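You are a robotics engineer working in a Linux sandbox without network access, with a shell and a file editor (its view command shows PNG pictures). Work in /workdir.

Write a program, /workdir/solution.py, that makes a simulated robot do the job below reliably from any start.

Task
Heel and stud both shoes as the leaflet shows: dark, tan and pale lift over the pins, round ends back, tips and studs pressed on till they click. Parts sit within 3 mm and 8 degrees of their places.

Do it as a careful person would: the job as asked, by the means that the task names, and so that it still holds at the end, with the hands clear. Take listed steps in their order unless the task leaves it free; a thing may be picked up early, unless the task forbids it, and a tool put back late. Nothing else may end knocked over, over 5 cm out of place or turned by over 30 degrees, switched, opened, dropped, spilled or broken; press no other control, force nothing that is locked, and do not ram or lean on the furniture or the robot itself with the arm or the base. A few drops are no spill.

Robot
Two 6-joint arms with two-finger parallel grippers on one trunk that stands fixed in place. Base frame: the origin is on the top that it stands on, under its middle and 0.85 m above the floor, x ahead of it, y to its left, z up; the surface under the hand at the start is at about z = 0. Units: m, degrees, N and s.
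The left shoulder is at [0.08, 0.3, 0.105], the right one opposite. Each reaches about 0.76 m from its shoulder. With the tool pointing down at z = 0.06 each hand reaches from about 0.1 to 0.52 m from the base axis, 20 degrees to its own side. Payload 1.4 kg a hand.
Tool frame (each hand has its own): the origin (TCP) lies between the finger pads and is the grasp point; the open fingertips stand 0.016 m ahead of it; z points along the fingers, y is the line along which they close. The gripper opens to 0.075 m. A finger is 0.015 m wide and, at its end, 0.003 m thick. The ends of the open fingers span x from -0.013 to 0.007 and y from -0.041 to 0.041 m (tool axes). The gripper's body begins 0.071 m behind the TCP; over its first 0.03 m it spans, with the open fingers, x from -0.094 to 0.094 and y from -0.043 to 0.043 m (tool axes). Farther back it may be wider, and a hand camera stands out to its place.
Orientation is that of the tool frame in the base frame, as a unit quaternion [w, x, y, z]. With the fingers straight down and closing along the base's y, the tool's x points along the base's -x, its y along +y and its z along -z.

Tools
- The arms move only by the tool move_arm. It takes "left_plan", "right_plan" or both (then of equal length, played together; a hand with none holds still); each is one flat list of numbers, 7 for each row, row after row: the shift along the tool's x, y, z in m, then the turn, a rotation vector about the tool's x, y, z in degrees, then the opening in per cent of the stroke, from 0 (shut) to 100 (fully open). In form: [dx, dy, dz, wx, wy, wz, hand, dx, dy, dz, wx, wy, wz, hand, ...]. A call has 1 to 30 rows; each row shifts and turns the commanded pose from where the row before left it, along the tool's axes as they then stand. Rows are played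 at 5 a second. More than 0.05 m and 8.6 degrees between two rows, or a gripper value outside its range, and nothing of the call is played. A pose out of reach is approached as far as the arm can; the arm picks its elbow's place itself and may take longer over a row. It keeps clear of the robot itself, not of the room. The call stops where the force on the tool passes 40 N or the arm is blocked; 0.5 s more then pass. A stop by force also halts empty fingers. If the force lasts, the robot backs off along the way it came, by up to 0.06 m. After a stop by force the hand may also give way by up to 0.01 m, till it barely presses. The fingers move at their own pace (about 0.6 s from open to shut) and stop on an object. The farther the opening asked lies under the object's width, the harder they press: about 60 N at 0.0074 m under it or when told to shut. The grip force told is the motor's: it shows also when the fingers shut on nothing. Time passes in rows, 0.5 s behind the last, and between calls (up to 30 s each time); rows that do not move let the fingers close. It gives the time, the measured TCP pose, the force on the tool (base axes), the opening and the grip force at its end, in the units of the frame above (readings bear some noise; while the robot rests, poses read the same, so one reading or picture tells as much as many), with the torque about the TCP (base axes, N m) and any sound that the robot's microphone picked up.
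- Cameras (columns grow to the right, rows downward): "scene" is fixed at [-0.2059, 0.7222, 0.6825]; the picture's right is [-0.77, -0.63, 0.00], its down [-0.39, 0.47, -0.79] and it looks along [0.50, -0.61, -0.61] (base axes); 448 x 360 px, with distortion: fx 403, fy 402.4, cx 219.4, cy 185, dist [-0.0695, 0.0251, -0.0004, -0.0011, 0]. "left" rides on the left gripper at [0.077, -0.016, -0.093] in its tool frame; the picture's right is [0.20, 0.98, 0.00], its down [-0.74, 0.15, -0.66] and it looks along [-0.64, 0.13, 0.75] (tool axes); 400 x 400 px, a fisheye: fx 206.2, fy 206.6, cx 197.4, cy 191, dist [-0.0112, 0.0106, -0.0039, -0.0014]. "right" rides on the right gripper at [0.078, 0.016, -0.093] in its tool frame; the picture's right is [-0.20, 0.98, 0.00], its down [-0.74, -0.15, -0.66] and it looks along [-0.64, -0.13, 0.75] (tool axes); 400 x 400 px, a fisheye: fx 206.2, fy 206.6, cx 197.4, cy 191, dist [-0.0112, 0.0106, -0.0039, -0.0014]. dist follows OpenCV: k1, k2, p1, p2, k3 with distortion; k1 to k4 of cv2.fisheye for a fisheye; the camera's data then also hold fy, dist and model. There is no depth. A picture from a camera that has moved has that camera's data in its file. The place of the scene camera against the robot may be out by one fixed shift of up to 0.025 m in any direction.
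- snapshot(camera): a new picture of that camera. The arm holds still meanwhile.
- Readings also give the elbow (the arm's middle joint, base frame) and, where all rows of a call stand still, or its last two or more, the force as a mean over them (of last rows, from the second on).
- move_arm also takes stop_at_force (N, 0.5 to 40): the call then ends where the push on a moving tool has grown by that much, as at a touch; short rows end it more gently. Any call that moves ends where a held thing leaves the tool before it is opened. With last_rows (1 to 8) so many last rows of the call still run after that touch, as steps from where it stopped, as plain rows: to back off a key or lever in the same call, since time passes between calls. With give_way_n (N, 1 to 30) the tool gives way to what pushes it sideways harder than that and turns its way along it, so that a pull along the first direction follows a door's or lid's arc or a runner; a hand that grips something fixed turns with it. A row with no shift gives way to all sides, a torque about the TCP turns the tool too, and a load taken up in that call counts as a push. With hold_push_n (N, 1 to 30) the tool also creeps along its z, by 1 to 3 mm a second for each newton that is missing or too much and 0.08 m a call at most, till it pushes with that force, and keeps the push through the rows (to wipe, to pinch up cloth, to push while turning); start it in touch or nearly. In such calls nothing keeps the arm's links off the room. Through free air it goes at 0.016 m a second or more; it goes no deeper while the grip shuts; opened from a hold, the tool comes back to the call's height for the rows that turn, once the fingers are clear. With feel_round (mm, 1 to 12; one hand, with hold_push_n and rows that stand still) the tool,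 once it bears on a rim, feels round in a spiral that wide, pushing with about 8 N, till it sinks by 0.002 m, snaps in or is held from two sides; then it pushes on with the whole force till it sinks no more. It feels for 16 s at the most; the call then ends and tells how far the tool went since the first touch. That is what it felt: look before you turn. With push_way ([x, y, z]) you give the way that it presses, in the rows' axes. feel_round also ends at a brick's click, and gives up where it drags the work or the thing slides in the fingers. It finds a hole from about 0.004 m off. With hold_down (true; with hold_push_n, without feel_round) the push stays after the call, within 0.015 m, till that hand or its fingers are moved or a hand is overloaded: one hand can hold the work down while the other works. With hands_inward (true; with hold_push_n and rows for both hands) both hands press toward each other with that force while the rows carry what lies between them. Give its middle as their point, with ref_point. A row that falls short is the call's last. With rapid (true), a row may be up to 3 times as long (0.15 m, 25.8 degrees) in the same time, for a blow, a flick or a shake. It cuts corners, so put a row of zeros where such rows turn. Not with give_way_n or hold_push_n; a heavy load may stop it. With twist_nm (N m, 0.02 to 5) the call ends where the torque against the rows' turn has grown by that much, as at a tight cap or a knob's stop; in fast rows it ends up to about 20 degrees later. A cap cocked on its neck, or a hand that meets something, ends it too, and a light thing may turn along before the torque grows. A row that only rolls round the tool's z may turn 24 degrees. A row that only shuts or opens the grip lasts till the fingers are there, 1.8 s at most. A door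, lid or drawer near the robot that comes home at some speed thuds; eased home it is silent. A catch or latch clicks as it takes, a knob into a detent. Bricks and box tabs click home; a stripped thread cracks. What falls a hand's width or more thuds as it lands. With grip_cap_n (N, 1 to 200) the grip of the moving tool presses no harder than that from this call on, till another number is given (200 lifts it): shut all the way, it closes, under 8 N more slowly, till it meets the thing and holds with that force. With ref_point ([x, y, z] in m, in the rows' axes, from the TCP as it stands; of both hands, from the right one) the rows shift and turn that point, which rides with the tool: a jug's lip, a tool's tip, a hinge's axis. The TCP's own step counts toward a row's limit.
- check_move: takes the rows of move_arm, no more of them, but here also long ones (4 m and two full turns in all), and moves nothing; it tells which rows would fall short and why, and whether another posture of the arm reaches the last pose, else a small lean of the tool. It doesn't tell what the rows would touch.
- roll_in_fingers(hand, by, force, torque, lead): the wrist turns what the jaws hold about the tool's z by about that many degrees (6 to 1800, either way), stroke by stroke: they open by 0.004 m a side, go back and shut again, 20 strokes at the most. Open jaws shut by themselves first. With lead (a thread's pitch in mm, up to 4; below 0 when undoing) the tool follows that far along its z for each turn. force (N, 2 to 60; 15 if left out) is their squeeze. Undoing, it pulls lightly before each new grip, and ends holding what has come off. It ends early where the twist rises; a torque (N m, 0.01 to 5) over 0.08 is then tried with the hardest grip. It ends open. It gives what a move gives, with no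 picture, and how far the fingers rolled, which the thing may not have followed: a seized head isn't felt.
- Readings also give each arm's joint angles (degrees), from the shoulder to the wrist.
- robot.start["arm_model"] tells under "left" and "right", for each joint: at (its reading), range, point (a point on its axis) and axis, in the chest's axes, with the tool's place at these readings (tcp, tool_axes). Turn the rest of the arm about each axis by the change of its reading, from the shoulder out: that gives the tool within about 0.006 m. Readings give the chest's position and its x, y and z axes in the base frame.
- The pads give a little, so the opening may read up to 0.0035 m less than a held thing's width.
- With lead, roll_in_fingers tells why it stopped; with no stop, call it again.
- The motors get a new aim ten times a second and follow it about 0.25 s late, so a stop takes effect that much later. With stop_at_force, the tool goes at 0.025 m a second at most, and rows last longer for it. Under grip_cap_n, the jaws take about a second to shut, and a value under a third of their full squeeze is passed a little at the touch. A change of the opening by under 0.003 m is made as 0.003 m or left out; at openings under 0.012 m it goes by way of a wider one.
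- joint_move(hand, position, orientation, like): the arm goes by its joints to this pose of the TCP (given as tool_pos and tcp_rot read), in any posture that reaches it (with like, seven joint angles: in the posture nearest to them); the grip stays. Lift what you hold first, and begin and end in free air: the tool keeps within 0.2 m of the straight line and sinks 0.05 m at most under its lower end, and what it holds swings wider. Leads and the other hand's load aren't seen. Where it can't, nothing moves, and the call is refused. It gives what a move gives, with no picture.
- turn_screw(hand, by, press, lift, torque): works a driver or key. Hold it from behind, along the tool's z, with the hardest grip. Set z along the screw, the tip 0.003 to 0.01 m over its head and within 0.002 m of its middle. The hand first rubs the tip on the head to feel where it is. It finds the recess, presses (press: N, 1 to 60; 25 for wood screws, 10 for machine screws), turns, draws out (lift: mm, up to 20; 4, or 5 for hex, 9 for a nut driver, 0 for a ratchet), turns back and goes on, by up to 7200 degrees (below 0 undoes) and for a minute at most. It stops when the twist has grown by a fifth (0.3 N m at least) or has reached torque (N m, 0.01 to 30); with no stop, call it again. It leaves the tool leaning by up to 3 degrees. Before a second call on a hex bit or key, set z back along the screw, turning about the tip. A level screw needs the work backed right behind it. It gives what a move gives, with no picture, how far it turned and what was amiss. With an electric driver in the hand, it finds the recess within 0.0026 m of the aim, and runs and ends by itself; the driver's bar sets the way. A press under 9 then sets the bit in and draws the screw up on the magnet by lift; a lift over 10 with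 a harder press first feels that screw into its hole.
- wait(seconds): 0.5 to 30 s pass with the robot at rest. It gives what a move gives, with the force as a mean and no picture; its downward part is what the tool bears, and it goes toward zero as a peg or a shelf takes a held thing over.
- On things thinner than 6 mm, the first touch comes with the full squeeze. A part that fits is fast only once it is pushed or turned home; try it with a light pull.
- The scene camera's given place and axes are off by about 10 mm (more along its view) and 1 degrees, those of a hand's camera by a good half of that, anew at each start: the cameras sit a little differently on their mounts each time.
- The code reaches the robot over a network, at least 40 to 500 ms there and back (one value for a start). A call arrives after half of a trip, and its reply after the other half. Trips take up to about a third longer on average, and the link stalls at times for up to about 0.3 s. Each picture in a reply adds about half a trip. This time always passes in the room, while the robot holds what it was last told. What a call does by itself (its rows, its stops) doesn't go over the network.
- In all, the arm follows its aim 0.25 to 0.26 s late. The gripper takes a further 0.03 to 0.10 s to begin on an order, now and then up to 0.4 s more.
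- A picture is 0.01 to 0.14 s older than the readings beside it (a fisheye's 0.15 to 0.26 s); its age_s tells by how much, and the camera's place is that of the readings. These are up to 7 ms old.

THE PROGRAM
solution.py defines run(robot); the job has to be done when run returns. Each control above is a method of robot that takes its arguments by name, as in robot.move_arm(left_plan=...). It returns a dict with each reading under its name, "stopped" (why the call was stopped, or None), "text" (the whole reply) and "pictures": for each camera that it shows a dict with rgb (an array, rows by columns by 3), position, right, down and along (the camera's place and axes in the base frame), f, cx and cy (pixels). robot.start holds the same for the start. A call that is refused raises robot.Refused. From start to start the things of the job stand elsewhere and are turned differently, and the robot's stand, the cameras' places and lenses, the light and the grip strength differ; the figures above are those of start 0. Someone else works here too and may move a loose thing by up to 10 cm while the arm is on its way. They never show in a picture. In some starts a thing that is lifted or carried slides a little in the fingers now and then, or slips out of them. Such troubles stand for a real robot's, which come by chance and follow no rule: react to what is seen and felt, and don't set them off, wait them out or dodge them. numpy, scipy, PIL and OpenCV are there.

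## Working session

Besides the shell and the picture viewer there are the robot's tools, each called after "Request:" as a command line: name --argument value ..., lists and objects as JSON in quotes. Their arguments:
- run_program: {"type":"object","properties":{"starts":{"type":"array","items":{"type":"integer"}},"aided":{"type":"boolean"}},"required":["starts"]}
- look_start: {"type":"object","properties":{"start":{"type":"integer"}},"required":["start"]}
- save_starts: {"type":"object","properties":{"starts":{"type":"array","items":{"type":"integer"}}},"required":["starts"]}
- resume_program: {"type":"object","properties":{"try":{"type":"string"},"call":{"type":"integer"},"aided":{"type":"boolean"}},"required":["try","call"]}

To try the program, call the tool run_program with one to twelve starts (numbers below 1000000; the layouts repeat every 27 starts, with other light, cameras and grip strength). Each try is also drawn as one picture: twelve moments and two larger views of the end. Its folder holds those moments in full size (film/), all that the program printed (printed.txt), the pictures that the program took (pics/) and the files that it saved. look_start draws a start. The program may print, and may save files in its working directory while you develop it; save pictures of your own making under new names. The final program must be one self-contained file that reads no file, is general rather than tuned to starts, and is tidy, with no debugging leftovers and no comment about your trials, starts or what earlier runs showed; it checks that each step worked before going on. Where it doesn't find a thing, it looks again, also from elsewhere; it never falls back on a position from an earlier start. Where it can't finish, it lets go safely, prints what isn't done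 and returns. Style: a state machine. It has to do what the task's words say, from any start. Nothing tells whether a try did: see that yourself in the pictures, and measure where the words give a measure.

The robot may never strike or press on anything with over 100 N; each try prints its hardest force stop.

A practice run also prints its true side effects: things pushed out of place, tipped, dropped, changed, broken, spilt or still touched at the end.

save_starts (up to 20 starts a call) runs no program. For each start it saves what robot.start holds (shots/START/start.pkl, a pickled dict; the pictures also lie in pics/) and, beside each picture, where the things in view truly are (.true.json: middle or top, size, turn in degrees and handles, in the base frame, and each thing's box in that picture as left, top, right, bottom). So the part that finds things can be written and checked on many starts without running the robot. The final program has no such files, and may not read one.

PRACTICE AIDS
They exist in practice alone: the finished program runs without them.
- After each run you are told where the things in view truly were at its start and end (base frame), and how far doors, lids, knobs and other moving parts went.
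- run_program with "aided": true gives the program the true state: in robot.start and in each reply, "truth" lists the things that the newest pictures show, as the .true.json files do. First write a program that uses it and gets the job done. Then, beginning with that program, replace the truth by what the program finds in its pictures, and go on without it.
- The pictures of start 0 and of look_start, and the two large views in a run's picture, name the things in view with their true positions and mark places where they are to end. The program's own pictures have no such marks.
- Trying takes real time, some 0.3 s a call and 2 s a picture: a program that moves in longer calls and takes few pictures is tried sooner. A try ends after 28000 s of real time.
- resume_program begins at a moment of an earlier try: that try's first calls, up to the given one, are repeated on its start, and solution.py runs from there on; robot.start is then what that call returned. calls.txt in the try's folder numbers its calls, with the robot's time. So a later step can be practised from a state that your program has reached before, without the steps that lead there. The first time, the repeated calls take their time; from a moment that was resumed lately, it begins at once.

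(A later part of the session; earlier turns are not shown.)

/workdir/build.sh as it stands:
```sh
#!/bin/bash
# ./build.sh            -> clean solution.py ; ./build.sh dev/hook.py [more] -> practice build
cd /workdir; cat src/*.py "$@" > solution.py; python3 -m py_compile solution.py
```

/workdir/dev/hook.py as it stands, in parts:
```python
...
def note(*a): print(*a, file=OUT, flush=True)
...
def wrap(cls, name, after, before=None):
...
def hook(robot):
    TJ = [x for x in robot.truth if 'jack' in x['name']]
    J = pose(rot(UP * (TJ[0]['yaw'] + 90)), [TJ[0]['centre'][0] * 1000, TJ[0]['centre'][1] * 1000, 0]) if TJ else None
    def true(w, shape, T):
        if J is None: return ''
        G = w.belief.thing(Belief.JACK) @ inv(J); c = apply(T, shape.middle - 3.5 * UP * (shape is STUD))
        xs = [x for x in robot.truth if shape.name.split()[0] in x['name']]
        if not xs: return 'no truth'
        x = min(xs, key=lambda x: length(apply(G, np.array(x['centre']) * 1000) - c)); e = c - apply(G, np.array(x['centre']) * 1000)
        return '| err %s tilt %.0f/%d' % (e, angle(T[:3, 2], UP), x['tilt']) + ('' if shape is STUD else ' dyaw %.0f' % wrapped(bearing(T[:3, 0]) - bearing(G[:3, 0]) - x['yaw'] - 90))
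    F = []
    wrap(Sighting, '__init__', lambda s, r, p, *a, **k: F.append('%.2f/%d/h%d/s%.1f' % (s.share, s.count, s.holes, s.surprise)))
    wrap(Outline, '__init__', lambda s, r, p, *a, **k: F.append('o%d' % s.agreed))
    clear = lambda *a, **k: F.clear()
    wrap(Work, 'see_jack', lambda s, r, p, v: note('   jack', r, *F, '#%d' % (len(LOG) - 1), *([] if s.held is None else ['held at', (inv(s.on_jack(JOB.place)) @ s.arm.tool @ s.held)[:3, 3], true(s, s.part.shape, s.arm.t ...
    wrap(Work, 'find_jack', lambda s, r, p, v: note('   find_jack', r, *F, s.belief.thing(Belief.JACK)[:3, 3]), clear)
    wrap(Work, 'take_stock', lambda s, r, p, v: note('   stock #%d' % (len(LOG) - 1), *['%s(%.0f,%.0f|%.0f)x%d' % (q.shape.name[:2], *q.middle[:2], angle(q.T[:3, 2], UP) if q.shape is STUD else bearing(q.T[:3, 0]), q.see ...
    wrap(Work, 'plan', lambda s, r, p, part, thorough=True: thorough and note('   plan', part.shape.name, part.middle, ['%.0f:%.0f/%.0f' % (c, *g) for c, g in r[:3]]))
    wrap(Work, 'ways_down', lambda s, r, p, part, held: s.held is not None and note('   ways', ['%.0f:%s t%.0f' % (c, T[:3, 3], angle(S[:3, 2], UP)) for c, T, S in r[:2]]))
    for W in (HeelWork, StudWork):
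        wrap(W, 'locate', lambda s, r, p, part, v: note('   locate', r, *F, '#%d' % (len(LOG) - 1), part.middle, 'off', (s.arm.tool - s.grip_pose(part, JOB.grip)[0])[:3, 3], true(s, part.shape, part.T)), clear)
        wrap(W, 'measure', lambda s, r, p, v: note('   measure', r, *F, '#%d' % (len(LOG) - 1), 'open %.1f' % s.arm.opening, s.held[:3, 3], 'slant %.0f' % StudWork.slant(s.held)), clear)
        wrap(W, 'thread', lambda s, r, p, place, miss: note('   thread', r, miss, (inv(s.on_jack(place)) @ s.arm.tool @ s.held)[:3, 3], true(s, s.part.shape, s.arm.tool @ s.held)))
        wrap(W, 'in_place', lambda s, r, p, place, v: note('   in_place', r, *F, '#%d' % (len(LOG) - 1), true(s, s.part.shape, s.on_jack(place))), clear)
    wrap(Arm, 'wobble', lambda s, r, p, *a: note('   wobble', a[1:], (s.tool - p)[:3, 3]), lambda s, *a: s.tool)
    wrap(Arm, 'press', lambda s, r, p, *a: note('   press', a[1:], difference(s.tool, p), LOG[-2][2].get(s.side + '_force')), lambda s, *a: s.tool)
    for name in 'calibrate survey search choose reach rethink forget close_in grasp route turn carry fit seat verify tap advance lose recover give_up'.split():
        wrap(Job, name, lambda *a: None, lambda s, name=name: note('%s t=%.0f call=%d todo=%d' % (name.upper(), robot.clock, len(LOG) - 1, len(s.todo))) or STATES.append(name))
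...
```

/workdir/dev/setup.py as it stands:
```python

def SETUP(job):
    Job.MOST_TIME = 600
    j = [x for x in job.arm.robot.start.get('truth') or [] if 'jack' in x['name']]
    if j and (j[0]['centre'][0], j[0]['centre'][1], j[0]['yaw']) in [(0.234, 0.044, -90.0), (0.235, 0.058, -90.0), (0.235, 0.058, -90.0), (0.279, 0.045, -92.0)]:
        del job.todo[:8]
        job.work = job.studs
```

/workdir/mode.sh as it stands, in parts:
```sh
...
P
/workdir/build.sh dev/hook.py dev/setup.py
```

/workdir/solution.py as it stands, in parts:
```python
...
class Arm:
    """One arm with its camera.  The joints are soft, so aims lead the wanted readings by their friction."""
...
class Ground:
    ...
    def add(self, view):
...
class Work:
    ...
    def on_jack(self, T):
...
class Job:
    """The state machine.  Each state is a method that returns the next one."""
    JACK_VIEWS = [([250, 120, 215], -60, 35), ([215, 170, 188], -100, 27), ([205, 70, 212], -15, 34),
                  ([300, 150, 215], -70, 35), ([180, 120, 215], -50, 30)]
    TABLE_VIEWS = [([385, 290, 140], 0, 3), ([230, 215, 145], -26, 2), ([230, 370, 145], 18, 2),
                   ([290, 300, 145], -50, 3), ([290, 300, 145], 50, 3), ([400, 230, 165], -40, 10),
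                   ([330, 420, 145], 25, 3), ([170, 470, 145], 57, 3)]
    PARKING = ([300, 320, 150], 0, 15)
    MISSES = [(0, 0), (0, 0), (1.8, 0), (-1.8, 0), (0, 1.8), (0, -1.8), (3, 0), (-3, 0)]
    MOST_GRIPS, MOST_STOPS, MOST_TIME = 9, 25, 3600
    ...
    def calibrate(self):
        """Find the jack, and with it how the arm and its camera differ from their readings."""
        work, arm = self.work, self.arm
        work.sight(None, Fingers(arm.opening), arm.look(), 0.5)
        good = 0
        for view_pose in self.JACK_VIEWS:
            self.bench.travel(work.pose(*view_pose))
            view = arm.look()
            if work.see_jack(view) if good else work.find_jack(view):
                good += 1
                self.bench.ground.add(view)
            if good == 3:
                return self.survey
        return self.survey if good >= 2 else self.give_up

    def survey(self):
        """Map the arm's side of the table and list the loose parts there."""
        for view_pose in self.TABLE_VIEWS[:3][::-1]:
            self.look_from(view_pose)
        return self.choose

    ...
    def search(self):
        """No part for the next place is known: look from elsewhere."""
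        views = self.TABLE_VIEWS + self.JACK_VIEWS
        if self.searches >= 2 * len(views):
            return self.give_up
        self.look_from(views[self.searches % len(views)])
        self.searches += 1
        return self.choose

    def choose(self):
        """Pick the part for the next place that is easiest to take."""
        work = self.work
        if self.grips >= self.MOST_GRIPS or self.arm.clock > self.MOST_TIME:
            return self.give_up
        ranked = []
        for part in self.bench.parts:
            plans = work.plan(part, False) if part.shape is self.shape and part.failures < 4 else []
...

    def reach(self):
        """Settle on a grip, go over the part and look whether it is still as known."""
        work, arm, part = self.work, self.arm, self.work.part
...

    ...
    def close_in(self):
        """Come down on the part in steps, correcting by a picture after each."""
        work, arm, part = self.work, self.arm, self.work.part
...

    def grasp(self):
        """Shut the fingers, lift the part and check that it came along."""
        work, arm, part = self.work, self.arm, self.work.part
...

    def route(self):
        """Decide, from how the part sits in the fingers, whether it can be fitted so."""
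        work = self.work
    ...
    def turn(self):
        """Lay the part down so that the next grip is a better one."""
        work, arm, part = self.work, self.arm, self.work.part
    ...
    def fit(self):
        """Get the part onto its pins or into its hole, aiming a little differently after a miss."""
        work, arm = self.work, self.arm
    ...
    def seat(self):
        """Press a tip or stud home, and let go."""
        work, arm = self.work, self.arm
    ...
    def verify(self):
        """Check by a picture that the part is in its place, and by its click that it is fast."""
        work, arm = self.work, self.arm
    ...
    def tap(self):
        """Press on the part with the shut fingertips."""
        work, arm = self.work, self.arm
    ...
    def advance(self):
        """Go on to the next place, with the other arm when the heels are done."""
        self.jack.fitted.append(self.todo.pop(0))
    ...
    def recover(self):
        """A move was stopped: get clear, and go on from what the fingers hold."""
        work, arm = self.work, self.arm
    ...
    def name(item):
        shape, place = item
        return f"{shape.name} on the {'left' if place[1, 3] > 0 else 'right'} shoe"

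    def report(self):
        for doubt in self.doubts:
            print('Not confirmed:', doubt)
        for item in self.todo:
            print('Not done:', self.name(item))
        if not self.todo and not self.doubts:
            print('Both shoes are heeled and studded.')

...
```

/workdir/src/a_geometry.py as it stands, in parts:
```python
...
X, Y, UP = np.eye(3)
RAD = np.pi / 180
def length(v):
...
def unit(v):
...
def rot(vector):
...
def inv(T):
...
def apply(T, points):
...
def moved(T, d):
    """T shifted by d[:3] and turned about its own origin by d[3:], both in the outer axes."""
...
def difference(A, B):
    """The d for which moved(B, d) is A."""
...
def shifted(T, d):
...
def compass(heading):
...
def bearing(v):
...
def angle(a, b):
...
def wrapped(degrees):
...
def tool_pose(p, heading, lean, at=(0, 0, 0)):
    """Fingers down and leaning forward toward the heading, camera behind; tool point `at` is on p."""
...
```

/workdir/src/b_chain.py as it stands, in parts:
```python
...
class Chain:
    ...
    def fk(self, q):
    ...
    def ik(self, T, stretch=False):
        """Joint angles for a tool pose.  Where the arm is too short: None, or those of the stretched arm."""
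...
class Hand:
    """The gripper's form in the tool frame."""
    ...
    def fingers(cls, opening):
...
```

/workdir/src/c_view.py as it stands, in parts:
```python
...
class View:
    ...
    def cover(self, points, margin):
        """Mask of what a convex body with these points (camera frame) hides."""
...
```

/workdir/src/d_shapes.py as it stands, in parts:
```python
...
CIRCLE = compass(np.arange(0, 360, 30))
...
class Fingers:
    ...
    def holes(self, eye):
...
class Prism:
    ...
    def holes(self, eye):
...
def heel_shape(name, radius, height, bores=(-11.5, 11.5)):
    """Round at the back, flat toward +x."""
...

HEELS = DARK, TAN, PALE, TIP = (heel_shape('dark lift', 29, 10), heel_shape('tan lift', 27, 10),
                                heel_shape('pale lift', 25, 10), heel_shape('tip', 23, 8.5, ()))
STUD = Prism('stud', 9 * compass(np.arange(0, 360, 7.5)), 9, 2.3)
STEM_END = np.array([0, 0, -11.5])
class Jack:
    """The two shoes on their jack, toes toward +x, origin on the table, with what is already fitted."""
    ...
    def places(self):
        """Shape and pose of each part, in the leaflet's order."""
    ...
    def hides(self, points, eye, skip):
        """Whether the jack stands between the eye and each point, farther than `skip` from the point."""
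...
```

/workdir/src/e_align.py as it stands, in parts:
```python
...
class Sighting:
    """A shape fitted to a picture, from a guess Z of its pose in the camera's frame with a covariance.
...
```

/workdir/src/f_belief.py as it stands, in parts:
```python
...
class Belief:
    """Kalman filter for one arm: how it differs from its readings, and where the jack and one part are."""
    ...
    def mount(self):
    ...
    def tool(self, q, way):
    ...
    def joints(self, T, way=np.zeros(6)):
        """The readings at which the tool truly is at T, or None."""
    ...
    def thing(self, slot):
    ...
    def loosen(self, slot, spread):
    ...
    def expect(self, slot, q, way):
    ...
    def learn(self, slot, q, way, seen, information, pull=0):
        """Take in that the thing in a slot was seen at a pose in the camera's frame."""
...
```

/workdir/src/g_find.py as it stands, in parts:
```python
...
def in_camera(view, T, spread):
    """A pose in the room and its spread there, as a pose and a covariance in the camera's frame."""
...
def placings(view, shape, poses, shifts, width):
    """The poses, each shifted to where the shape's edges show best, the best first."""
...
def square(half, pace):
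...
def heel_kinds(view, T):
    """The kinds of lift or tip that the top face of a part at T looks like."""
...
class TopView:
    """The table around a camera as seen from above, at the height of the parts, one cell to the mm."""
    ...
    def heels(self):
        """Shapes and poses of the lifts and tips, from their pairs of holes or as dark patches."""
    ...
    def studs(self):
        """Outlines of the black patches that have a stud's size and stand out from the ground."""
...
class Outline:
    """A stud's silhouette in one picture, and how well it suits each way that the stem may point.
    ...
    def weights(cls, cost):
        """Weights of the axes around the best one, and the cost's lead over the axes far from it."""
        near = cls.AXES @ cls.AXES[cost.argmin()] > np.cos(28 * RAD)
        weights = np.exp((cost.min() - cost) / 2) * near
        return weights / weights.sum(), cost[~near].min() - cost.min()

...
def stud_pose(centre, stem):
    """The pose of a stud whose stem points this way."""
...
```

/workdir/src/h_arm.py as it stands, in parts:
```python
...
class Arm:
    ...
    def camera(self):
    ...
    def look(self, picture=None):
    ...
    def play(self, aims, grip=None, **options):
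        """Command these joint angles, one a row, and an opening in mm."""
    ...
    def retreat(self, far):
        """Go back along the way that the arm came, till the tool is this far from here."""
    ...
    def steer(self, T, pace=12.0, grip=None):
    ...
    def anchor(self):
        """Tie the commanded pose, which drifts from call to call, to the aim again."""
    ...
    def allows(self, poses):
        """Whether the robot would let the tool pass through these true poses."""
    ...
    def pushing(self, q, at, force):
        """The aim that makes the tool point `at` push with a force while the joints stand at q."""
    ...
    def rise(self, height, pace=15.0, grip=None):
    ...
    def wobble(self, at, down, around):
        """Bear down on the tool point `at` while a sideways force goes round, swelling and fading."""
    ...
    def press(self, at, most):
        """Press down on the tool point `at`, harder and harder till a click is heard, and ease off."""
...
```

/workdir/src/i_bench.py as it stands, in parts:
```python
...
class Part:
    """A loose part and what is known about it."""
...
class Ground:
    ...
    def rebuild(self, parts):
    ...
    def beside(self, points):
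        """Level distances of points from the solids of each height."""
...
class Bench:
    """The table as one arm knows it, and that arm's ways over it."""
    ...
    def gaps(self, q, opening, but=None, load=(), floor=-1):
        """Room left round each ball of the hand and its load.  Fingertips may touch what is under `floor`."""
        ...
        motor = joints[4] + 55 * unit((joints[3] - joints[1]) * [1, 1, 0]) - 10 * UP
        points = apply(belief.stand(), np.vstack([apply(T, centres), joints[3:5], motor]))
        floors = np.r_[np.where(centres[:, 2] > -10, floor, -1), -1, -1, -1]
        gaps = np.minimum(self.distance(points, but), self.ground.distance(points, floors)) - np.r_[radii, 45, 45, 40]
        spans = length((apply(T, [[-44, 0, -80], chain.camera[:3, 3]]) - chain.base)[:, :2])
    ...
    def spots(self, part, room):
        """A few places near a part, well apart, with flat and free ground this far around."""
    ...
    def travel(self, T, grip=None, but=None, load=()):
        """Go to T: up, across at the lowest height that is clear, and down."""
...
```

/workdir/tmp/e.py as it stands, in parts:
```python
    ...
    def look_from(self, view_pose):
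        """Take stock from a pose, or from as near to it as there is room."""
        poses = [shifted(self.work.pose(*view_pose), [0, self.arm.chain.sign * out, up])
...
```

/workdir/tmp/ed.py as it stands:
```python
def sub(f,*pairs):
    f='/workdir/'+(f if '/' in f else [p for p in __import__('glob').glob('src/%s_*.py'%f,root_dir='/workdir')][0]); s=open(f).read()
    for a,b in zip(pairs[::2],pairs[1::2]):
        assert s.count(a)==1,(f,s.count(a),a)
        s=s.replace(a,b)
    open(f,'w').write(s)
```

```bash
cd /workdir && cat > src/j_work.py <<'E'


# ---------------------------------------------------------------------------- handling the parts

class Work:
    """What an arm does with its parts.  `held` is the pose in the tool's frame of the part in its fingers."""
    REGRIP, HARD = 30, 400

    def __init__(self, robot, side, jack):
        self.arm, self.jack = Arm(robot, side), jack
        self.bench, self.belief = Bench(self.arm, jack), self.arm.belief
        self.part = self.held = self.tracked = self.place = None

    def pose(self, p, heading, lean):
        """A tool pose given for the left arm, mirrored for the right one."""
        sign = self.arm.chain.sign
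        return tool_pose(np.multiply(p, [1, sign, 1]), heading * sign, lean)

    def prepare(self, place):
        self.place = place

    @property
    def target(self):
        """The pose in the room that the next part is to have."""
        return self.belief.thing(Belief.JACK) @ self.place

    def sight(self, slot, shape, view, share, free=None):
        """Fit a shape where it is expected, and learn from the fit if it is a good one."""
        arm = self.arm
        fit = Sighting(view, shape, *self.belief.expect(slot, arm.q, arm.way), free)
        good = fit.share > share and fit.count >= 12 and fit.surprise < 6
        if good:
            self.belief.learn(slot, arm.q, arm.way, fit.Z, fit.information, fit.pull)
            view.pose = arm.camera
        return good

    def see_jack(self, view):
        free = view.free
        if self.held is not None:
            free = free & ~view.cover(apply(inv(self.belief.mount()) @ self.held, self.part.shape.corners), 4)
        for _ in range(2):
            if self.sight(Belief.JACK, self.jack, view, 0.55, free):
                self.bench.to_jack = inv(self.belief.thing(Belief.JACK))
                return True
            self.belief.loosen(Belief.JACK, [4, 4, 0, 0, 0, 1])
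        return False

    def find_jack(self, view):
        guess = pose(p=[255, 30, 0])
        for T in placings(view, self.jack, [moved(guess, [0, 0, 0, 0, 0, yaw]) for yaw in range(-20, 21, 4)],
                          square(108, 4), 3.0)[:4]:
            self.belief.place(Belief.JACK, T, [15, 15, 0.1, 0.05, 0.05, 4])
            if self.sight(Belief.JACK, self.jack, view, 0.65):
                self.bench.to_jack = inv(self.belief.thing(Belief.JACK))
                return True
        return False

    def take_stock(self, view):
        """Bring the list of loose parts up to date with a picture."""
        bench, eye = self.bench, view.pose[:3, 3]
        missed = list(bench.parts)
        for new in self.detect(TopView(view)):
            if self.jack.hides(apply(bench.to_jack, [new.middle]), apply(bench.to_jack, eye), 20)[0]:
                continue
            apart = [length(np.cross(old.middle - eye, unit(new.middle - eye))) + 99 * (old.shape is not new.shape)
                     for old in missed]
            if min(apart, default=99) < 0.4 * new.shape.radius + 10:
                old = missed.pop(int(np.argmin(apart)))
                old.seen, old.plain = min(old.seen + 1, 3), old.plain or new.plain
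                self.merge(old, new, view)
            else:
                bench.parts.append(new)
        for part in missed:
            around = part.middle + (part.shape.radius + 8) * CIRCLE
            if view.at(around)[1].all() and unit(eye - part.middle)[2] > 0.7:
                part.seen -= 1
        bench.parts = [part for part in bench.parts if part.seen > 0]

    def track(self, part):
        """Let the filter follow this part."""
        if part is self.tracked and length(self.belief.thing(Belief.PART)[:3, 3] - part.T[:3, 3]) < 3:
            self.belief.loosen(Belief.PART, [1, 1, 0.5, 1, 1, 1])
        else:
            self.belief.place(Belief.PART, part.T, [5, 5, 5, 3, 3, 4])
        self.tracked = part

    def settle(self, part):
        pass

    def grip_cost(self, part, grip):
        T, held = self.grip_pose(part, grip)
        opening, floor = self.opening(part.shape, held), self.bottom(part.shape, part.T) + 6
        cost = self.bench.cost(T, opening, part, floor)
        if cost < np.inf:
            cost += self.bench.cost(shifted(T, 50 * UP), opening, part)
        likeness = [abs(wrapped(grip[0] - bad[0])) / 2 + abs(grip[1] - bad[1]) for bad in part.bad_grips]
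        return cost + sum(max(25 - gap, 0) for gap in likeness), held

    def plan(self, part, thorough=True):
        """The grips of a part with what each costs till the part can be fitted, the cheapest first."""
        plans, onward = [], {}
        options = sorted(((cost + extra, grip, held) for grip, extra in self.grips(part)
                          for cost, held in [self.grip_cost(part, grip)] if cost < self.HARD), key=lambda x: x[0])
        direct = min((cost for cost, _, held in options if self.ready(held)), default=np.inf)
        for cost, grip, held in options:
            if self.ready(held) and (cost == direct or cost < self.REGRIP):
                plans.append((cost, grip))
            elif cost + self.REGRIP < direct:
                key = tuple(np.round(self.grip_key(held)))
                if key not in onward:
                    ways = self.ways_down(part, held) if thorough else [(self.stages(held) * self.REGRIP,)]
                    onward[key] = ways[0][0] if ways else np.inf
                plans.append((cost + self.REGRIP + onward[key], grip))
        return sorted((plan for plan in plans if plan[0] < self.HARD), key=lambda plan: plan[0])

    def ways_down(self, part, held):
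        """Cost, tool pose and resulting pose for each way to lay a held part down, the best first."""
        ways, opening = [], self.opening(part.shape, held)
        for spot in self.bench.spots(part, part.shape.radius + 14):
            radial = bearing(spot - self.arm.chain.base)
            for released, settled, grip, extra in self.lay_downs(part.shape, held, spot, radial):
                T = released @ inv(held)
                cost = extra + self.bench.cost(T, opening, part, spot[2] + 6) + length(spot - part.middle) / 40
                if cost < self.HARD:
                    cost += self.bench.cost(self.grip_pose(Part(part.shape, settled), grip)[0], opening, part, spot[2] + 6)
                    ways.append((cost, T, settled))
        return sorted((way for way in ways if way[0] < self.HARD), key=lambda way: way[0])

    def load(self):
        return [] if self.held is None else apply(self.held, self.part.shape.corners[::6])

    def grips_part(self):
        """Whether the fingers stand as far apart as the held part is wide."""
        return abs(self.arm.opening - self.width(self.part.shape, self.held) + 1) < 5

    @staticmethod
    def width(shape, held):
        return np.ptp(apply(held, shape.corners)[:, 1])

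    def opening(self, shape, held):
        return min(self.width(shape, held) + 17, Hand.STROKE)

    @staticmethod
    def bottom(shape, T):
        points = np.vstack([shape.corners, STEM_END]) if shape is STUD else shape.corners
        return apply(T, points)[:, 2].min()

    def check(self):
        """Look at the held part and the shoes.  False if the part is gone or has turned too far to be fitted."""
        view = self.arm.look()
        if not self.measure(view):
            return False
        self.see_jack(view)
        return self.ready(self.held, 5)

    def servo(self, aim, near_enough):
        """Bring the held part to aim(), a pose in the room, looking after each move."""
        for _ in range(4):
            self.arm.steer(aim() @ inv(self.held), 4)
            if not self.check():
                return False
            if near_enough(difference(self.arm.tool @ self.held, aim())):
                break
        return True


class HeelWork(Work):
    """The lifts and tips: gripped lengthwise, and slid onto the pins from the left."""
    SQUEEZE = 30

    @staticmethod
    def detect(top):
        return [Part(shape, T) for shape, T in top.heels()]

    @staticmethod
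    def merge(old, new, view):
        if length(new.middle - view.pose[:3, 3]) < 280 or length(new.middle - old.middle) > 12:
            old.T = new.T

    def locate(self, part, view):
        if not self.sight(Belief.PART, part.shape, view, 0.6):
            return False
        part.T = self.belief.thing(Belief.PART)
        return part.shape in (heel_kinds(view, part.T) or HEELS)

    @staticmethod
    def grips(part):
        leans = (20, 0), (10, 4), (0, 12), (-12, 20), (-25, 30)
        return [((heading, lean), extra) for heading in (-90, 0, 90, 180) for lean, extra in leans]

    @staticmethod
    def grip_pose(part, grip):
        """The tool's pose for a grip, and the part's pose in the tool's frame."""
        (heading, lean), shape, T = grip, part.shape, part.T
        if angle(T[:3, 2], UP) < 5:
            T = pose(rot(UP * bearing(T[:3, 0])), T[:3, 3])
        pinch = Hand.pinch(lean, 2.4 if shape is TIP else 3.3)
        local = tool_pose(shape.middle if heading % 180 else 6 * X, heading, lean, pinch)
        return T @ local, inv(local)

    @staticmethod
    def ready(held, slack=0):
        return held[1, 0] > 0.9 and 2 - slack < np.arcsin(-held[0, 2]) / RAD < 32 + slack

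    @staticmethod
    def grip_key(held):
        return np.r_[held[1, :2], 5 * held[0, 2]]

    @staticmethod
    def stages(held):
        return 0.3

    @staticmethod
    def lay_downs(shape, held, spot, radial):
        for yaw in radial + 90 + np.arange(-90, 91, 15):
            T = pose(rot(UP * yaw), spot + UP * shape.height / 2 - rot(UP * yaw) @ shape.middle)
            yield T, T, (-90, 20), 0

    def measure(self, view):
        """Find the held part in a picture: first where it was, then as if it had slid."""
        to_camera = inv(self.belief.mount())
        turn = np.kron(np.eye(2), to_camera[:3, :3])
        fits = []
        for spread in ([0.6, 0.4, 0.6, 0.5, 1.2, 0.5], [4, 1, 4, 2, 8, 2]):
            covariance = turn @ np.diag(np.square(spread)) @ turn.T
            fits.append(Sighting(view, self.part.shape, to_camera @ self.held, covariance))
            if fits[0].share > 0.85 and fits[0].surprise < 4:
                break
        fit = fits[-1] if fits[-1].share > fits[0].share + 0.08 else fits[0]
        if fit.share > 0.6:
            self.held = inv(to_camera) @ fit.Z
        return self.grips_part()

    @property
    def on_pins(self):
        """How far above its place the part stands when it rests on the pins' ends."""
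        return Jack.PIN_TOP + self.part.shape.height / 2 - self.place[2, 3]

    @property
    def above(self):
        return (self.arm.tool @ self.held - self.target)[2, 3]

    def hover(self, height, miss=(0, 0)):
        return shifted(self.target, [miss[1], miss[0], self.on_pins + height])

    def thread(self, miss):
        """Lower the part onto the pins, aiming off by `miss`.  True if it went on."""
        arm, tip = self.arm, self.part.shape is TIP
        if not self.servo(lambda: self.hover(4, miss),
                          lambda off: length(off[:2]) < 0.9 and abs(off[2]) < 2.5 and length(off[3:]) < 2.5):
            return False
        arm.rise(self.on_pins - self.above - (6 if tip else 9), 2.5)
        if self.above > self.on_pins - (2 if tip else 5.5):
            arm.wobble(self.held[:3, 3], 3.5, 2)
        if not tip:
            if self.above > self.on_pins - 4.5:
                return False
            arm.rise(-self.above - 3, 6)
            if self.above > 2:
                arm.wobble(self.held[:3, 3], 6, 1.5)
        if not self.check():
            return False
        off = difference(arm.tool @ self.held, self.target)
        return length(off[:2]) < 3.2 and off[2] < (3 if tip else 5) and length(off[3:]) < 8

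    def in_place(self, view):
        shape = self.part.shape
        fit = Sighting(view, shape, *in_camera(view, self.target, [1.5, 1.5, 2, 2, 2, 3]))
        off = difference(view.pose @ fit.Z, self.target)
        return shape in heel_kinds(view, view.pose @ fit.Z) and length(off[:3]) < 4 and length(off[3:]) < 8

    def tap_pose(self):
        return apply(self.target, self.part.shape.middle + UP * self.part.shape.height / 2), -90, 12


class StudWork(Work):
    """The studs: gripped by the head at a slant, and dragged over the sole till the stem drops into its hole.

    A stud rests on its stem, on stem and rim, on its side or on its head: RESTS are those tilts.
    """
    SQUEEZE, SLANT = 55, 35
    RESTS = np.array([0, 42, 90, 180])
    LEANS = {0: 35, 42: -7, 90: -15, 180: -30}
    TILTS = np.arccos(-Outline.AXES[:, 2]) / RAD
    ODDNESS = np.minimum(np.abs(TILTS[:, None] - RESTS) / 1.5 + [0, 2, 2, 2], 9).min(1)
    least_lean = 28

    def prepare(self, place):
        """Also find the least lean of the hand with which the arm reaches this hole."""
        super().prepare(place)
        hole, ahead = self.mouth()
        postures = ((lean, self.belief.joints(tool_pose(hole + 5 * UP, bearing(ahead), lean, Hand.pinch(35, 3))))
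                    for lean in range(28, 42))
        self.least_lean = next((lean for lean, q in postures if q is not None and q[2] > 36), 42)

    def detect(self, top):
        parts = []
        for outline in top.studs():
            parts.append(Part(STUD, pose(p=outline.centre)))
            parts[-1].plain = outline.agreed >= 27
            self.project(parts[-1], outline)
        return parts

    def merge(self, old, new, view):
        if new.outline.toward[2] > 0.7:
            self.project(old, new.outline)

    def orient(self, part, outline):
        """Add an outline to what is known of where a stud's stem points, and give the weights of the axes."""
        part.outline = outline
        part.evidence = np.minimum(part.evidence - np.min(part.evidence), 14) + outline.cost
        weights = Outline.weights(self.ODDNESS + part.evidence)
        stem = unit(weights @ Outline.AXES)
        tilt = angle(stem, -UP)
        rest = self.RESTS[np.abs(self.RESTS - tilt).argmin()]
        part.T = stud_pose(part.middle, self.tilted(rest if abs(rest - tilt) < 14 else tilt, bearing(stem)))
        return weights

    def project(self, part, outline):
        """Put a stud where its line of sight meets the height at which it rests."""
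        centre = self.orient(part, outline) @ outline.centres
        height = part.T[2, 3] - self.bottom(STUD, part.T) + 8 * (self.bench.ground.beside(centre)[0] < 0)
        part.T[:3, 3] = centre + outline.toward * (height - centre[2]) / outline.toward[2]

    @staticmethod
    def tilted(tilt, heading):
        return compass(heading) * np.sin(tilt * RAD) - UP * np.cos(tilt * RAD)

    def lay(self, part, settled):
        super().lay(part, settled)
        part.evidence = (np.arccos(np.clip(Outline.AXES @ -settled[:3, 2], -1, 1)) / RAD / 12) ** 2

    def locate(self, part, view):
        arm, outline = self.arm, Outline(view, view.pose, part.middle, 7)
        if outline.agreed < 15:
            return False
        centre, information = outline.information(self.orient(part, outline))
        seen, turn = inv(view.pose) @ pose(p=centre), view.pose[:3, :3]
        information = turn.T @ information @ turn
        expected, covariance = self.belief.expect(Belief.PART, arm.q, arm.way)
        gap = (seen - expected)[:3, 3]
        moved_off = gap @ np.linalg.solve(covariance[:3, :3] + np.linalg.inv(information), gap) > 16
        self.belief.loosen(Belief.PART, np.r_[np.full(3, 6 if moved_off else 0.15), 0, 0, 0])
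        self.belief.learn(Belief.PART, arm.q, arm.way, seen, np.pad(information, (0, 3)))
        part.T[:3, 3] = self.belief.thing(Belief.PART)[:3, 3]
        return True

    def settle(self, part):
        """Use that a stud lies on the table, on the rack's plate or in one of the rack's holes."""
        on_plate = np.clip(-self.bench.ground.beside(part.middle)[0] / 10, -1, 1)
        heights = part.T[2, 3] - self.bottom(STUD, part.T) + np.array([0, 8, 12, 6])
        self.belief.rest(heights, [0.7, 0.7, 0.7, 8], np.array([5, 5, 10, 6]) + on_plate * np.array([5, -5, -5, 0]))
        part.T[:3, 3] = self.belief.thing(Belief.PART)[:3, 3]

    def grips(self, part):
        stem = -part.T[:3, 2]
        tilt = angle(stem, -UP)
        if np.sin(tilt * RAD) < 0.2:
            headings = [(heading, 0) for heading in range(0, 360, 12)]
        else:
            swing = min(8 / np.sin(tilt * RAD) ** 2, 50)
            headings = [(bearing(stem) + side + off * swing, 5 * abs(off)) for side in (0, 180) for off in (-1, 0, 1)]
        slants = [max(self.SLANT, self.least_lean)] if tilt < 66 else []
        leans = {-30, -15, 5, 20, 35} | {round(slant - tilt) for slant in slants}
        return [((heading, lean), extra + (tilt < 66) * abs(lean + tilt - max(self.SLANT, self.least_lean)) / 4)
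                for heading, extra in headings for lean in leans]

    @staticmethod
    def grip_pose(part, grip):
        """The tool's pose for a grip, and the stud's pose in the tool's frame once the fingers have squared it."""
        heading, lean = grip
        depth = np.interp(angle(part.T[:3, 2], UP), [45, 90, 180], [2.9, 5, 3.8])
        T = tool_pose(part.middle, heading, lean, Hand.pinch(lean, depth))
        held = inv(T) @ part.T
        return T, stud_pose(held[:3, 3], unit(-held[:3, 2] * [1, 0, 1]))

    @staticmethod
    def slant(held):
        """The angle from the fingers to the stem, toward the camera."""
        return np.arctan2(-held[0, 2], -held[2, 2]) / RAD

    def ready(self, held, slack=0):
        return self.least_lean - 5 - slack < self.slant(held) < 46 + slack

    def grip_key(self, held):
        return [self.slant(held) / 10]

    def stages(self, held):
        return 1.3 * (abs(self.slant(held)) > 95) + 0.3

    @staticmethod
    def width(shape, held):
        return 18

    def lay_downs(self, shape, held, spot, radial):
        slant = self.slant(held)
        for tilt, slack, extra in ((0, 4, 5), (42, 16, 0), (90, 24, 1.2 * self.REGRIP), (180, 20, 2.4 * self.REGRIP)):
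            for side in (1, -1):
                ideal = wrapped(slant - side * tilt)
                lean = np.clip(ideal, -20, 38)
                if abs(lean - ideal) > slack or side < 0 and tilt % 180 == 0:
                    continue
                for heading in radial + np.arange(-100, 101, 25):
                    released = tool_pose(spot, heading, lean, held[:3, 3]) @ held
                    released = shifted(released, UP * (spot[2] - self.bottom(shape, released)))
                    next_heading = radial if tilt % 180 == 0 else heading + 90 - 90 * side
                    settled = stud_pose(released[:3, 3], self.tilted(tilt, next_heading + 180))
                    settled = shifted(settled, UP * (spot[2] - self.bottom(shape, settled)))
                    yield released, settled, (next_heading, self.LEANS[tilt]), extra + abs(lean - ideal) / 3

    def measure(self, view):
        """Find the held stud in a picture."""
        outline = Outline(view, self.belief.mount(), self.held[:3, 3], 2)
        if outline.agreed >= 9:
            turned = np.arccos(np.clip(Outline.AXES @ -self.held[:3, 2], -1, 1)) / RAD
            weights = Outline.weights(outline.cost + np.minimum((turned / 4) ** 2, 4 + turned / 4) + 99 * (turned > 35)
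                                      + (Outline.AXES[:, 1] / 0.06) ** 2)
            centre, information = outline.information(weights)
            prior = np.diag([1.2, 0.6, 1.2]) ** 2
            centre = self.held[:3, 3] + np.linalg.solve(information + np.linalg.inv(prior),
                                                        information @ (centre - self.held[:3, 3]))
            self.held = stud_pose(centre, unit((weights @ Outline.AXES) * [1, 0, 1]))
        return self.grips_part()

    def mouth(self):
        """The mouth of the hole, and the level direction from the arm toward it."""
        hole = apply(self.target, -5 * UP)
        return hole, unit((hole - self.arm.chain.base) * [1, 1, 0])

    def hover(self, height, miss=(0, 0)):
        hole, ahead = self.mouth()
        end = hole + (5 + miss[1]) * ahead + miss[0] * np.cross(UP, ahead) + height * UP
        return tool_pose(end, bearing(ahead), min(self.slant(self.held) + 15, 52), apply(self.held, STEM_END)) @ self.held

    def thread(self, miss):
        """Drag the tilted stem back over its hole and stand it up.  True if it went in."""
        arm, ahead = self.arm, self.mouth()[1]
        side = np.cross(UP, ahead)
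        if not self.servo(lambda: self.hover(7, miss),
                          lambda off: abs(off[:3] @ side) < 1.2 and abs(off[:3] @ ahead) < 2.5 and abs(off[2]) < 5):
            return False
        end, slant = apply(self.held, STEM_END), self.slant(self.held)
        arm.rise(self.mouth()[0][2] - apply(arm.tool, end)[2] - 5, 2.5)
        T, aims = arm.chain.fk(arm.q), []
        for k in range(13):
            force = -3.5 * UP - 2 * min(1, k / 4) * ahead + 1.5 * np.cos(90 * k * RAD) * side
            aims.append(arm.pushing(arm.chain.ik(shifted(T, -k * ahead), True), end, force))
        arm.play(aims)
        T, aims = arm.chain.fk(arm.q), []
        swing = angle(arm.tool[:3, 2], -UP) - max(slant + 2, self.least_lean - 2)
        for k in range(14):
            R = rot(side * swing * np.clip((k - 2) / 10, 0, 1)) @ T[:3, :3]
            force = -6 * UP + (k < 13) * (2 * compass(60 * k) - ahead)
            aims.append(arm.pushing(arm.chain.ik(pose(R, apply(T, end) - R @ end), True), end, force))
        arm.play(aims)
        for again in (True, False):
            if not self.check():
                return False
            off = apply(arm.tool @ self.held, STEM_END) - self.mouth()[0]
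            if off[2] < -2.5 and abs(off @ side) < 2.5 and abs(off @ ahead) < 4.5:
                return True
            if not again or length(off[:2]) > 3:
                return False
            arm.wobble(end, 4, 3)

    def in_place(self, view):
        centre = self.target[:3, 3]
        outline = Outline(view, view.pose, centre, 4)
        if outline.agreed < 12:
            return False
        weights = Outline.weights(outline.cost + (self.TILTS / 6) ** 2)
        return length(np.cross(weights @ outline.centres - centre, outline.toward)) < 3

    def tap_pose(self):
        return apply(self.target, 4.5 * UP), bearing(self.mouth()[1]), max(33, self.least_lean + 2)
E
cat > src/k_job.py <<'E'


# ---------------------------------------------------------------------------- the job

class Job:
    """The state machine.  Each state is a method that returns the next one."""
    JACK_VIEWS = [([250, 120, 215], -60, 35), ([215, 170, 188], -100, 27), ([205, 70, 212], -15, 34),
                  ([300, 150, 215], -70, 35), ([180, 120, 215], -50, 30)]
    TABLE_VIEWS = [([385, 290, 140], 0, 3), ([230, 215, 145], -26, 2), ([230, 370, 145], 18, 2),
                   ([290, 300, 145], -50, 3), ([290, 300, 145], 50, 3), ([400, 230, 165], -40, 10),
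                   ([330, 420, 145], 25, 3), ([170, 470, 145], 57, 3)]
    PARKING = ([300, 320, 150], 0, 15)
    MISSES = [(0, 0), (0, 0), (1.5, 0), (-1.5, 0), (0, 1.5), (0, -1.5), (2.8, 0), (-2.8, 0)]
    MOST_GRIPS, MOST_STOPS, MOST_TIME = 12, 15, 3600

    def __init__(self, robot):
        self.jack = Jack()
        self.todo = self.jack.places()
        self.heels, self.studs = HeelWork(robot, 'left', self.jack), StudWork(robot, 'right', self.jack)
        self.work = self.heels
        self.grip, self.stop, self.doubts = None, None, []
        self.grips = self.searches = self.misses = self.taps = self.clicks = self.stops = 0

    @property
    def arm(self):
        return self.work.arm

    @property
    def bench(self):
        return self.work.bench

    @property
    def shape(self):
        return self.todo[0][0]

    @property
    def fast(self):
        """Whether the part at the next place has clicked, or needs no click."""
        return self.arm.clicks > self.clicks or self.shape not in (TIP, STUD)

    def run(self):
        state = self.calibrate
        while state:
            try:
                state = state()
            except (Stopped, self.arm.robot.Refused) as stop:
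                self.stop, self.stops = stop, self.stops + 1
                state = self.recover if self.stops < self.MOST_STOPS + 3 else None
        self.report()

    def calibrate(self):
        """Find the jack, and with it how the arm and its camera differ from their readings."""
        work, arm = self.work, self.arm
        work.sight(None, Fingers(arm.opening), arm.look(), 0.5)
        good = 0
        for view_pose in self.JACK_VIEWS:
            self.bench.travel(work.pose(*view_pose))
            view = arm.look()
            if work.see_jack(view) if good else work.find_jack(view):
                good += 1
                self.bench.ground.add(view)
            if good == 3:
                return self.survey
        return self.survey if good >= 2 else self.give_up

    def survey(self):
        """Map the arm's side of the table and list the loose parts there."""
        for view_pose in self.TABLE_VIEWS[:3][::-1]:
            self.look_from(view_pose)
        return self.choose

    def look_from(self, view_pose):
        """Take stock from a pose, or from as near to it as there is room."""
        poses = [shifted(self.work.pose(*view_pose), [0, self.arm.chain.sign * out, up])
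                 for out, up in ((0, 0), (15, 0), (30, 5), (45, 10), (60, 10), (0, 20), (-30, 10))]
        costs = [np.maximum(10 - self.bench.gaps(self.arm.belief.joints(T), Hand.STROKE).min(), 0) for T in poses]
        if min(costs) > 12:
            return
        self.bench.travel(poses[np.argmin(costs)], Hand.STROKE)
        view = self.arm.look()
        self.bench.ground.add(view)
        self.bench.ground.rebuild(self.bench.parts)
        self.work.take_stock(view)
        self.bench.ground.rebuild(self.bench.parts)

    def search(self):
        """No part for the next place is known: look from elsewhere."""
        views = self.TABLE_VIEWS + self.JACK_VIEWS
        if self.searches >= 2 * len(views):
            return self.give_up
        self.look_from(views[self.searches % len(views)])
        self.searches += 1
        return self.choose

    def choose(self):
        """Pick the part for the next place that is easiest to take."""
        work = self.work
        if self.grips >= self.MOST_GRIPS or self.arm.clock > self.MOST_TIME:
            return self.give_up
        work.prepare(self.todo[0][1])
        looked_around, ranked = self.searches >= len(self.TABLE_VIEWS), []
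        for part in self.bench.parts:
            if part.shape is self.shape and part.failures < 5 and (part.plain or looked_around):
                doubt = 40 * part.failures + 60 * (part.seen < 2) + 200 * (not part.plain)
                ranked += [(cost + doubt, part) for cost, _ in work.plan(part, False)[:1]]
        if not ranked:
            return self.search
        work.part = min(ranked, key=lambda pair: pair[0])[1]
        return self.reach

    def reach(self):
        """Settle on a grip, go over the part and look whether it is still as known."""
        work, arm, part = self.work, self.arm, self.work.part
        self.grip = None
        for _, grip in work.plan(part)[:8]:
            T, held = work.grip_pose(part, grip)
            if arm.allows([shifted(T, 55 * UP), T]):
                self.grip = grip
                break
        if self.grip is None:
            part.failures += 2
            return self.choose
        self.bench.travel(shifted(T, 55 * UP), work.opening(part.shape, held))
        view = arm.look()
        work.take_stock(view)
        work.track(part)
        if not work.locate(part, view):
            return self.forget
        if part not in self.bench.parts:
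            self.bench.parts.append(part)
        return self.close_in if self.grip_suits(held) else self.rethink

    def grip_suits(self, planned):
        work, part = self.work, self.work.part
        T, held = work.grip_pose(part, self.grip)
        turn = (inv(T) @ part.T)[:3, 2]
        return (angle(turn, planned[:3, 2]) < 20 and angle(held[:3, 2], planned[:3, 2]) < 9
                and work.grip_cost(part, self.grip)[0] < work.HARD)

    def rethink(self):
        """The part lies otherwise than was thought."""
        self.work.part.failures += 0.7
        return self.choose

    def forget(self):
        """The part is not where it was: drop it from the list."""
        self.bench.parts = [part for part in self.bench.parts if part is not self.work.part]
        return self.choose

    def close_in(self):
        """Come down on the part in steps, correcting by a picture after each."""
        work, arm, part = self.work, self.arm, self.work.part
        planned = work.grip_pose(part, self.grip)[1]
        for height, pace in ((18, 10), (0, 4), (0, 2), (0, 2)):
            arm.steer(shifted(work.grip_pose(part, self.grip)[0], height * UP), pace)
            found = work.locate(part, arm.look())
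            if height and not found:
                return self.forget
            if not self.grip_suits(planned):
                arm.rise(30)
                return self.rethink
            if height:
                work.settle(part)
            off = difference(arm.tool, work.grip_pose(part, self.grip)[0])
            if not height and (not found or abs(off[2]) < 0.9 and length(off[:2]) < 1.8):
                break
        return self.grasp

    def grasp(self):
        """Shut the fingers, lift the part and check that it came along."""
        work, arm, part = self.work, self.arm, self.work.part
        self.grips += 1
        held = inv(arm.tool) @ part.T
        work.held = pose(work.grip_pose(part, self.grip)[1][:3, :3], held[:3, 3])
        work.held[1, 3] -= apply(work.held, part.shape.middle)[1]
        work.tracked = None
        arm.fingers(0, grip_cap_n=work.SQUEEZE)
        if not work.grips_part():
            arm.fingers(work.opening(part.shape, work.held))
            work.held, part.evidence = None, 0
            part.failures += 1
            part.bad_grips.append(self.grip)
            arm.rise(30)
            return self.choose
        self.bench.parts.remove(part)
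        arm.rise(30, 8)
        return self.route

    def route(self):
        """Decide, from how the part sits in the fingers, whether it can be fitted so."""
        work = self.work
        if not work.measure(self.arm.look()):
            return self.lose
        if self.stops >= self.MOST_STOPS:
            return self.turn
        return self.carry if work.ready(work.held) else self.turn

    def turn(self):
        """Lay the part down so that the next grip is a better one."""
        work, arm, part = self.work, self.arm, self.work.part
        ways = (way for way in work.ways_down(part, work.held)[:10] if arm.allows([shifted(way[1], 25 * UP), way[1]]))
        _, T, settled = next(ways, (0, part.T @ inv(work.held), part.T))
        self.bench.travel(shifted(T, 25 * UP), load=work.load())
        if not work.measure(arm.look()):
            return self.lose
        arm.steer(shifted(T, UP * (work.bottom(part.shape, settled) - work.bottom(part.shape, T @ work.held) - 2)), 4)
        settled = shifted(settled, (arm.tool @ work.held - settled)[:3, 3] * [1, 1, 0])
        arm.fingers(work.opening(part.shape, work.held))
        work.lay(part, settled)
        arm.rise(30, 10)
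        work.track(part)
        work.locate(part, arm.look())
        return self.choose

    def carry(self):
        work = self.work
        self.bench.travel(work.hover(16) @ inv(work.held), load=work.load())
        self.misses, self.taps, self.clicks = 0, 0, self.arm.clicks
        return self.fit if work.check() else self.route

    def fit(self):
        """Get the part onto its pins or into its hole, aiming a little differently after a miss."""
        work, arm = self.work, self.arm
        went_on = work.thread(self.MISSES[self.misses])
        if not work.grips_part():
            return self.lose
        if went_on or arm.clicks > self.clicks:
            return self.seat
        self.misses += 1
        arm.rise(max((work.hover(14) - arm.tool @ work.held)[2, 3], 0), 6)
        arm.anchor()
        if not work.measure(arm.look()):
            return self.lose
        return self.fit if self.misses < len(self.MISSES) and work.ready(work.held, 3) else self.turn

    def seat(self):
        """Press a tip or stud home, and let go."""
        work, arm = self.work, self.arm
        if not self.fast:
            arm.press(work.held[:3, 3], 27)
        arm.fingers(work.width(self.shape, work.held) + 9)
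        work.held = None
        arm.rise(25, 8)
        return self.verify

    def verify(self):
        """Check by a picture that the part is in its place, and by its click that it is fast."""
        work, arm = self.work, self.arm
        view = arm.look()
        work.see_jack(view)
        there = work.in_place(view)
        if there and self.fast:
            return self.advance
        if there and self.taps < 3:
            return self.tap
        if there or arm.clicks > self.clicks:
            self.doubts.append(self.name(self.todo[0]))
            return self.advance
        return self.survey

    def tap(self):
        """Press on the part with the shut fingertips."""
        work, arm = self.work, self.arm
        self.taps += 1
        top, heading, lean = work.tap_pose()
        at = Hand.CORNERS[0] - X
        arm.steer(tool_pose(top + 16 * UP, heading, lean, at), 10, 0)
        arm.anchor()
        work.see_jack(arm.look())
        arm.steer(tool_pose(work.tap_pose()[0] - 3 * UP, heading, lean, at), 3)
        arm.press(at, 28 + 2 * self.taps)
        arm.rise(28, 8, 30)
        return self.verify

    def advance(self):
        """Go on to the next place, with the other arm when the heels are done."""
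        self.jack.fitted.append(self.todo.pop(0))
        self.grips = self.searches = 0
        self.clicks, self.work.part = self.arm.clicks, None
        if self.todo and (self.shape is not STUD or self.work is self.studs):
            return self.choose
        self.park()
        if not self.todo:
            return None
        self.work, self.clicks = self.studs, self.studs.arm.clicks
        return self.calibrate

    def lose(self):
        """The part has left the fingers.  Near its place it may have gone in all the same."""
        work, arm = self.work, self.arm
        opening, work.held = work.width(self.shape, work.held) + 9, None
        near = length((arm.tool - work.target)[:3, 3]) < 70
        arm.fingers(opening)
        arm.rise(20, 8)
        return self.verify if near else self.survey

    def recover(self):
        """A move was stopped: get clear, and go on from what the fingers hold."""
        work, arm = self.work, self.arm
        if isinstance(self.stop, Stopped) and self.stop.struck:
            arm.retreat(40)
        arm.anchor()
        if work.held is not None:
            return self.route if work.grips_part() else self.lose
        if self.stops >= self.MOST_STOPS or not self.todo:
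            return self.give_up
        if work.part in self.bench.parts:
            work.part.failures += 1
            work.part.bad_grips += [self.grip] * (self.grip is not None)
        elif work.part is not None:
            return self.verify
        return self.calibrate if self.bench.to_jack is None else self.choose

    def give_up(self):
        self.park()

    def park(self):
        self.bench.travel(self.work.pose(*self.PARKING), Hand.STROKE)

    @staticmethod
    def name(item):
        shape, place = item
        return f"{shape.name} on the {'left' if place[1, 3] > 0 else 'right'} shoe"

    def report(self):
        if self.doubts:
            print('Not confirmed:', ', '.join(self.doubts))
        if self.todo:
            print('Not done:', ', '.join(self.name(item) for item in self.todo))
        if not self.todo and not self.doubts:
            print('Both shoes are heeled and studded.')


def run(robot):
    Job(robot).run()
E
cd tmp; cat > e2.py <<'E'
from ed import sub
sub('j','''    def settle(self, part):
        pass
''','''    def settle(self, part):
        """Use what is known of the height at which a part rests."""

    def lay(self, part, settled):
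        """List the part that the fingers have just let go."""
        part.T, part.seen, part.bad_grips, self.held = settled, 3, [], None
        self.bench.parts.append(part)
''')
sub('g','''        """Weights of the axes around the best one, and the cost's lead over the axes far from it."""''','''        """Weights of the axes around the best one."""''',
"return weights / weights.sum(), cost[~near].min() - cost.min()","return weights / weights.sum()")
sub('d',"heel_shape('dark lift', 29, 10)","heel_shape('dark lift', 28.85, 10)")
sub('k','''        if self.grips >= self.MOST_GRIPS or self.arm.clock > self.MOST_TIME:
            return self.give_up
''','''        work.part = None
        if self.grips >= self.MOST_GRIPS or self.stops >= self.MOST_STOPS or self.arm.clock > self.MOST_TIME:
            return self.give_up
''','''        """Map the arm's side of the table and list the loose parts there."""
''','''        """Map the arm's side of the table and list the loose parts there."""
        self.work.part = None
''')
sub('dev/hook.py',"inv(s.on_jack(JOB.place))","inv(s.target)",
"""lambda s, r, p, place, miss: note('   thread', r, miss, (inv(s.on_jack(place))""","""lambda s, r, p, miss: note('   thread', r, miss, (inv(s.target)""",
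"lambda s, r, p, place, v: note('   in_place'","lambda s, r, p, v: note('   in_place'","s.on_jack(place))), clear)","s.target)), clear)",
"    wrap(Arm, 'wobble'","    wrap(StudWork, 'settle', lambda s, r, p, part: note('   settle %.1f -> %.1f board %.0f' % (p, part.T[2, 3], s.bench.ground.beside(part.middle)[0])), lambda s, part: part.T[2, 3])\n    wrap(Arm, 'wobble'")
sub('i',"apply(T, centres), joints[3:5], motor]))","apply(T, centres), joints[3:5], motor, 0.7 * joints[3] + 0.3 * joints[2]]))",
"floor, -1), -1, -1, -1]","floor, -1), -1, -1, -1, -1]","np.r_[radii, 45, 45, 40]","np.r_[radii, 45, 45, 40, 40]")
E
python3 e2.py; cd ..; ./mode.sh 600 1 3 5 6; ls tmp/dry.py; sed -n 1,60p tmp/dry.py | cut -c1-200
```

```text
tmp/dry.py
# kinematic dry run with the start pictures
import pickle,json,sys,numpy as np,os,importlib.util
os.chdir('/workdir/tmp'); sp=importlib.util.spec_from_file_location('sol','/workdir/solution.py'); S=importlib.util.module_from_spec(sp); sp.loader.exec_module(S)
from scipy.spatial.transform import Rotation
st=sys.argv[1]
class R:
    class Refused(Exception): pass
    def __init__(s):
        s.start=pickle.load(open(f'/workdir/shots/{st}/start.pkl','rb')); s.start['truth']=[x for x in json.load(open(f'/workdir/shots/{st}/pics/000_scene.true.json'))['things']+json.load(open(f'/work
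        s.T={k:S.pose(Rotation.from_quat(np.roll(s.start[k+'_tcp_rot'],-1)).as_matrix(),np.array(s.start[k+'_tool_pos'])*1000) for k in('left','right')}; s.t=0; s.o={'left':.075,'right':.075}
    def rep(s):
        r={'stopped':None,'clock':s.t}
        for k,T in s.T.items(): r[k+'_tool_pos']=T[:3,3]/1000; r[k+'_tcp_rot']=np.roll(Rotation.from_matrix(T[:3,:3]).as_quat(),1); r[k+'_opening']=s.o[k]
        return r
    def move_arm(s,**kw):
        for k in s.T:
            for row in np.reshape(kw.get(k+'_plan',[]),(-1,7)):
                assert np.linalg.norm(row[:3])<.05 and np.linalg.norm(row[3:6])<8.6
                s.T[k]=s.T[k]@S.pose(S.rot(row[3:6]),row[:3]*1000); s.t+=.2; s.o[k]=row[6]*.00075
        s.t+=.7; return s.rep()
    def joint_move(s,**kw): s.t+=1; return s.rep()
    def snapshot(s,camera):
        p=dict(s.start['pictures'][camera]); C=s.T[camera]@S.Chain(camera).camera; p.update(position=C[:3,3]/1000,right=C[:3,0],down=C[:3,1],along=C[:3,2],rgb=p['rgb']*0+100); return {'pictures':{came
S.run(R())
```

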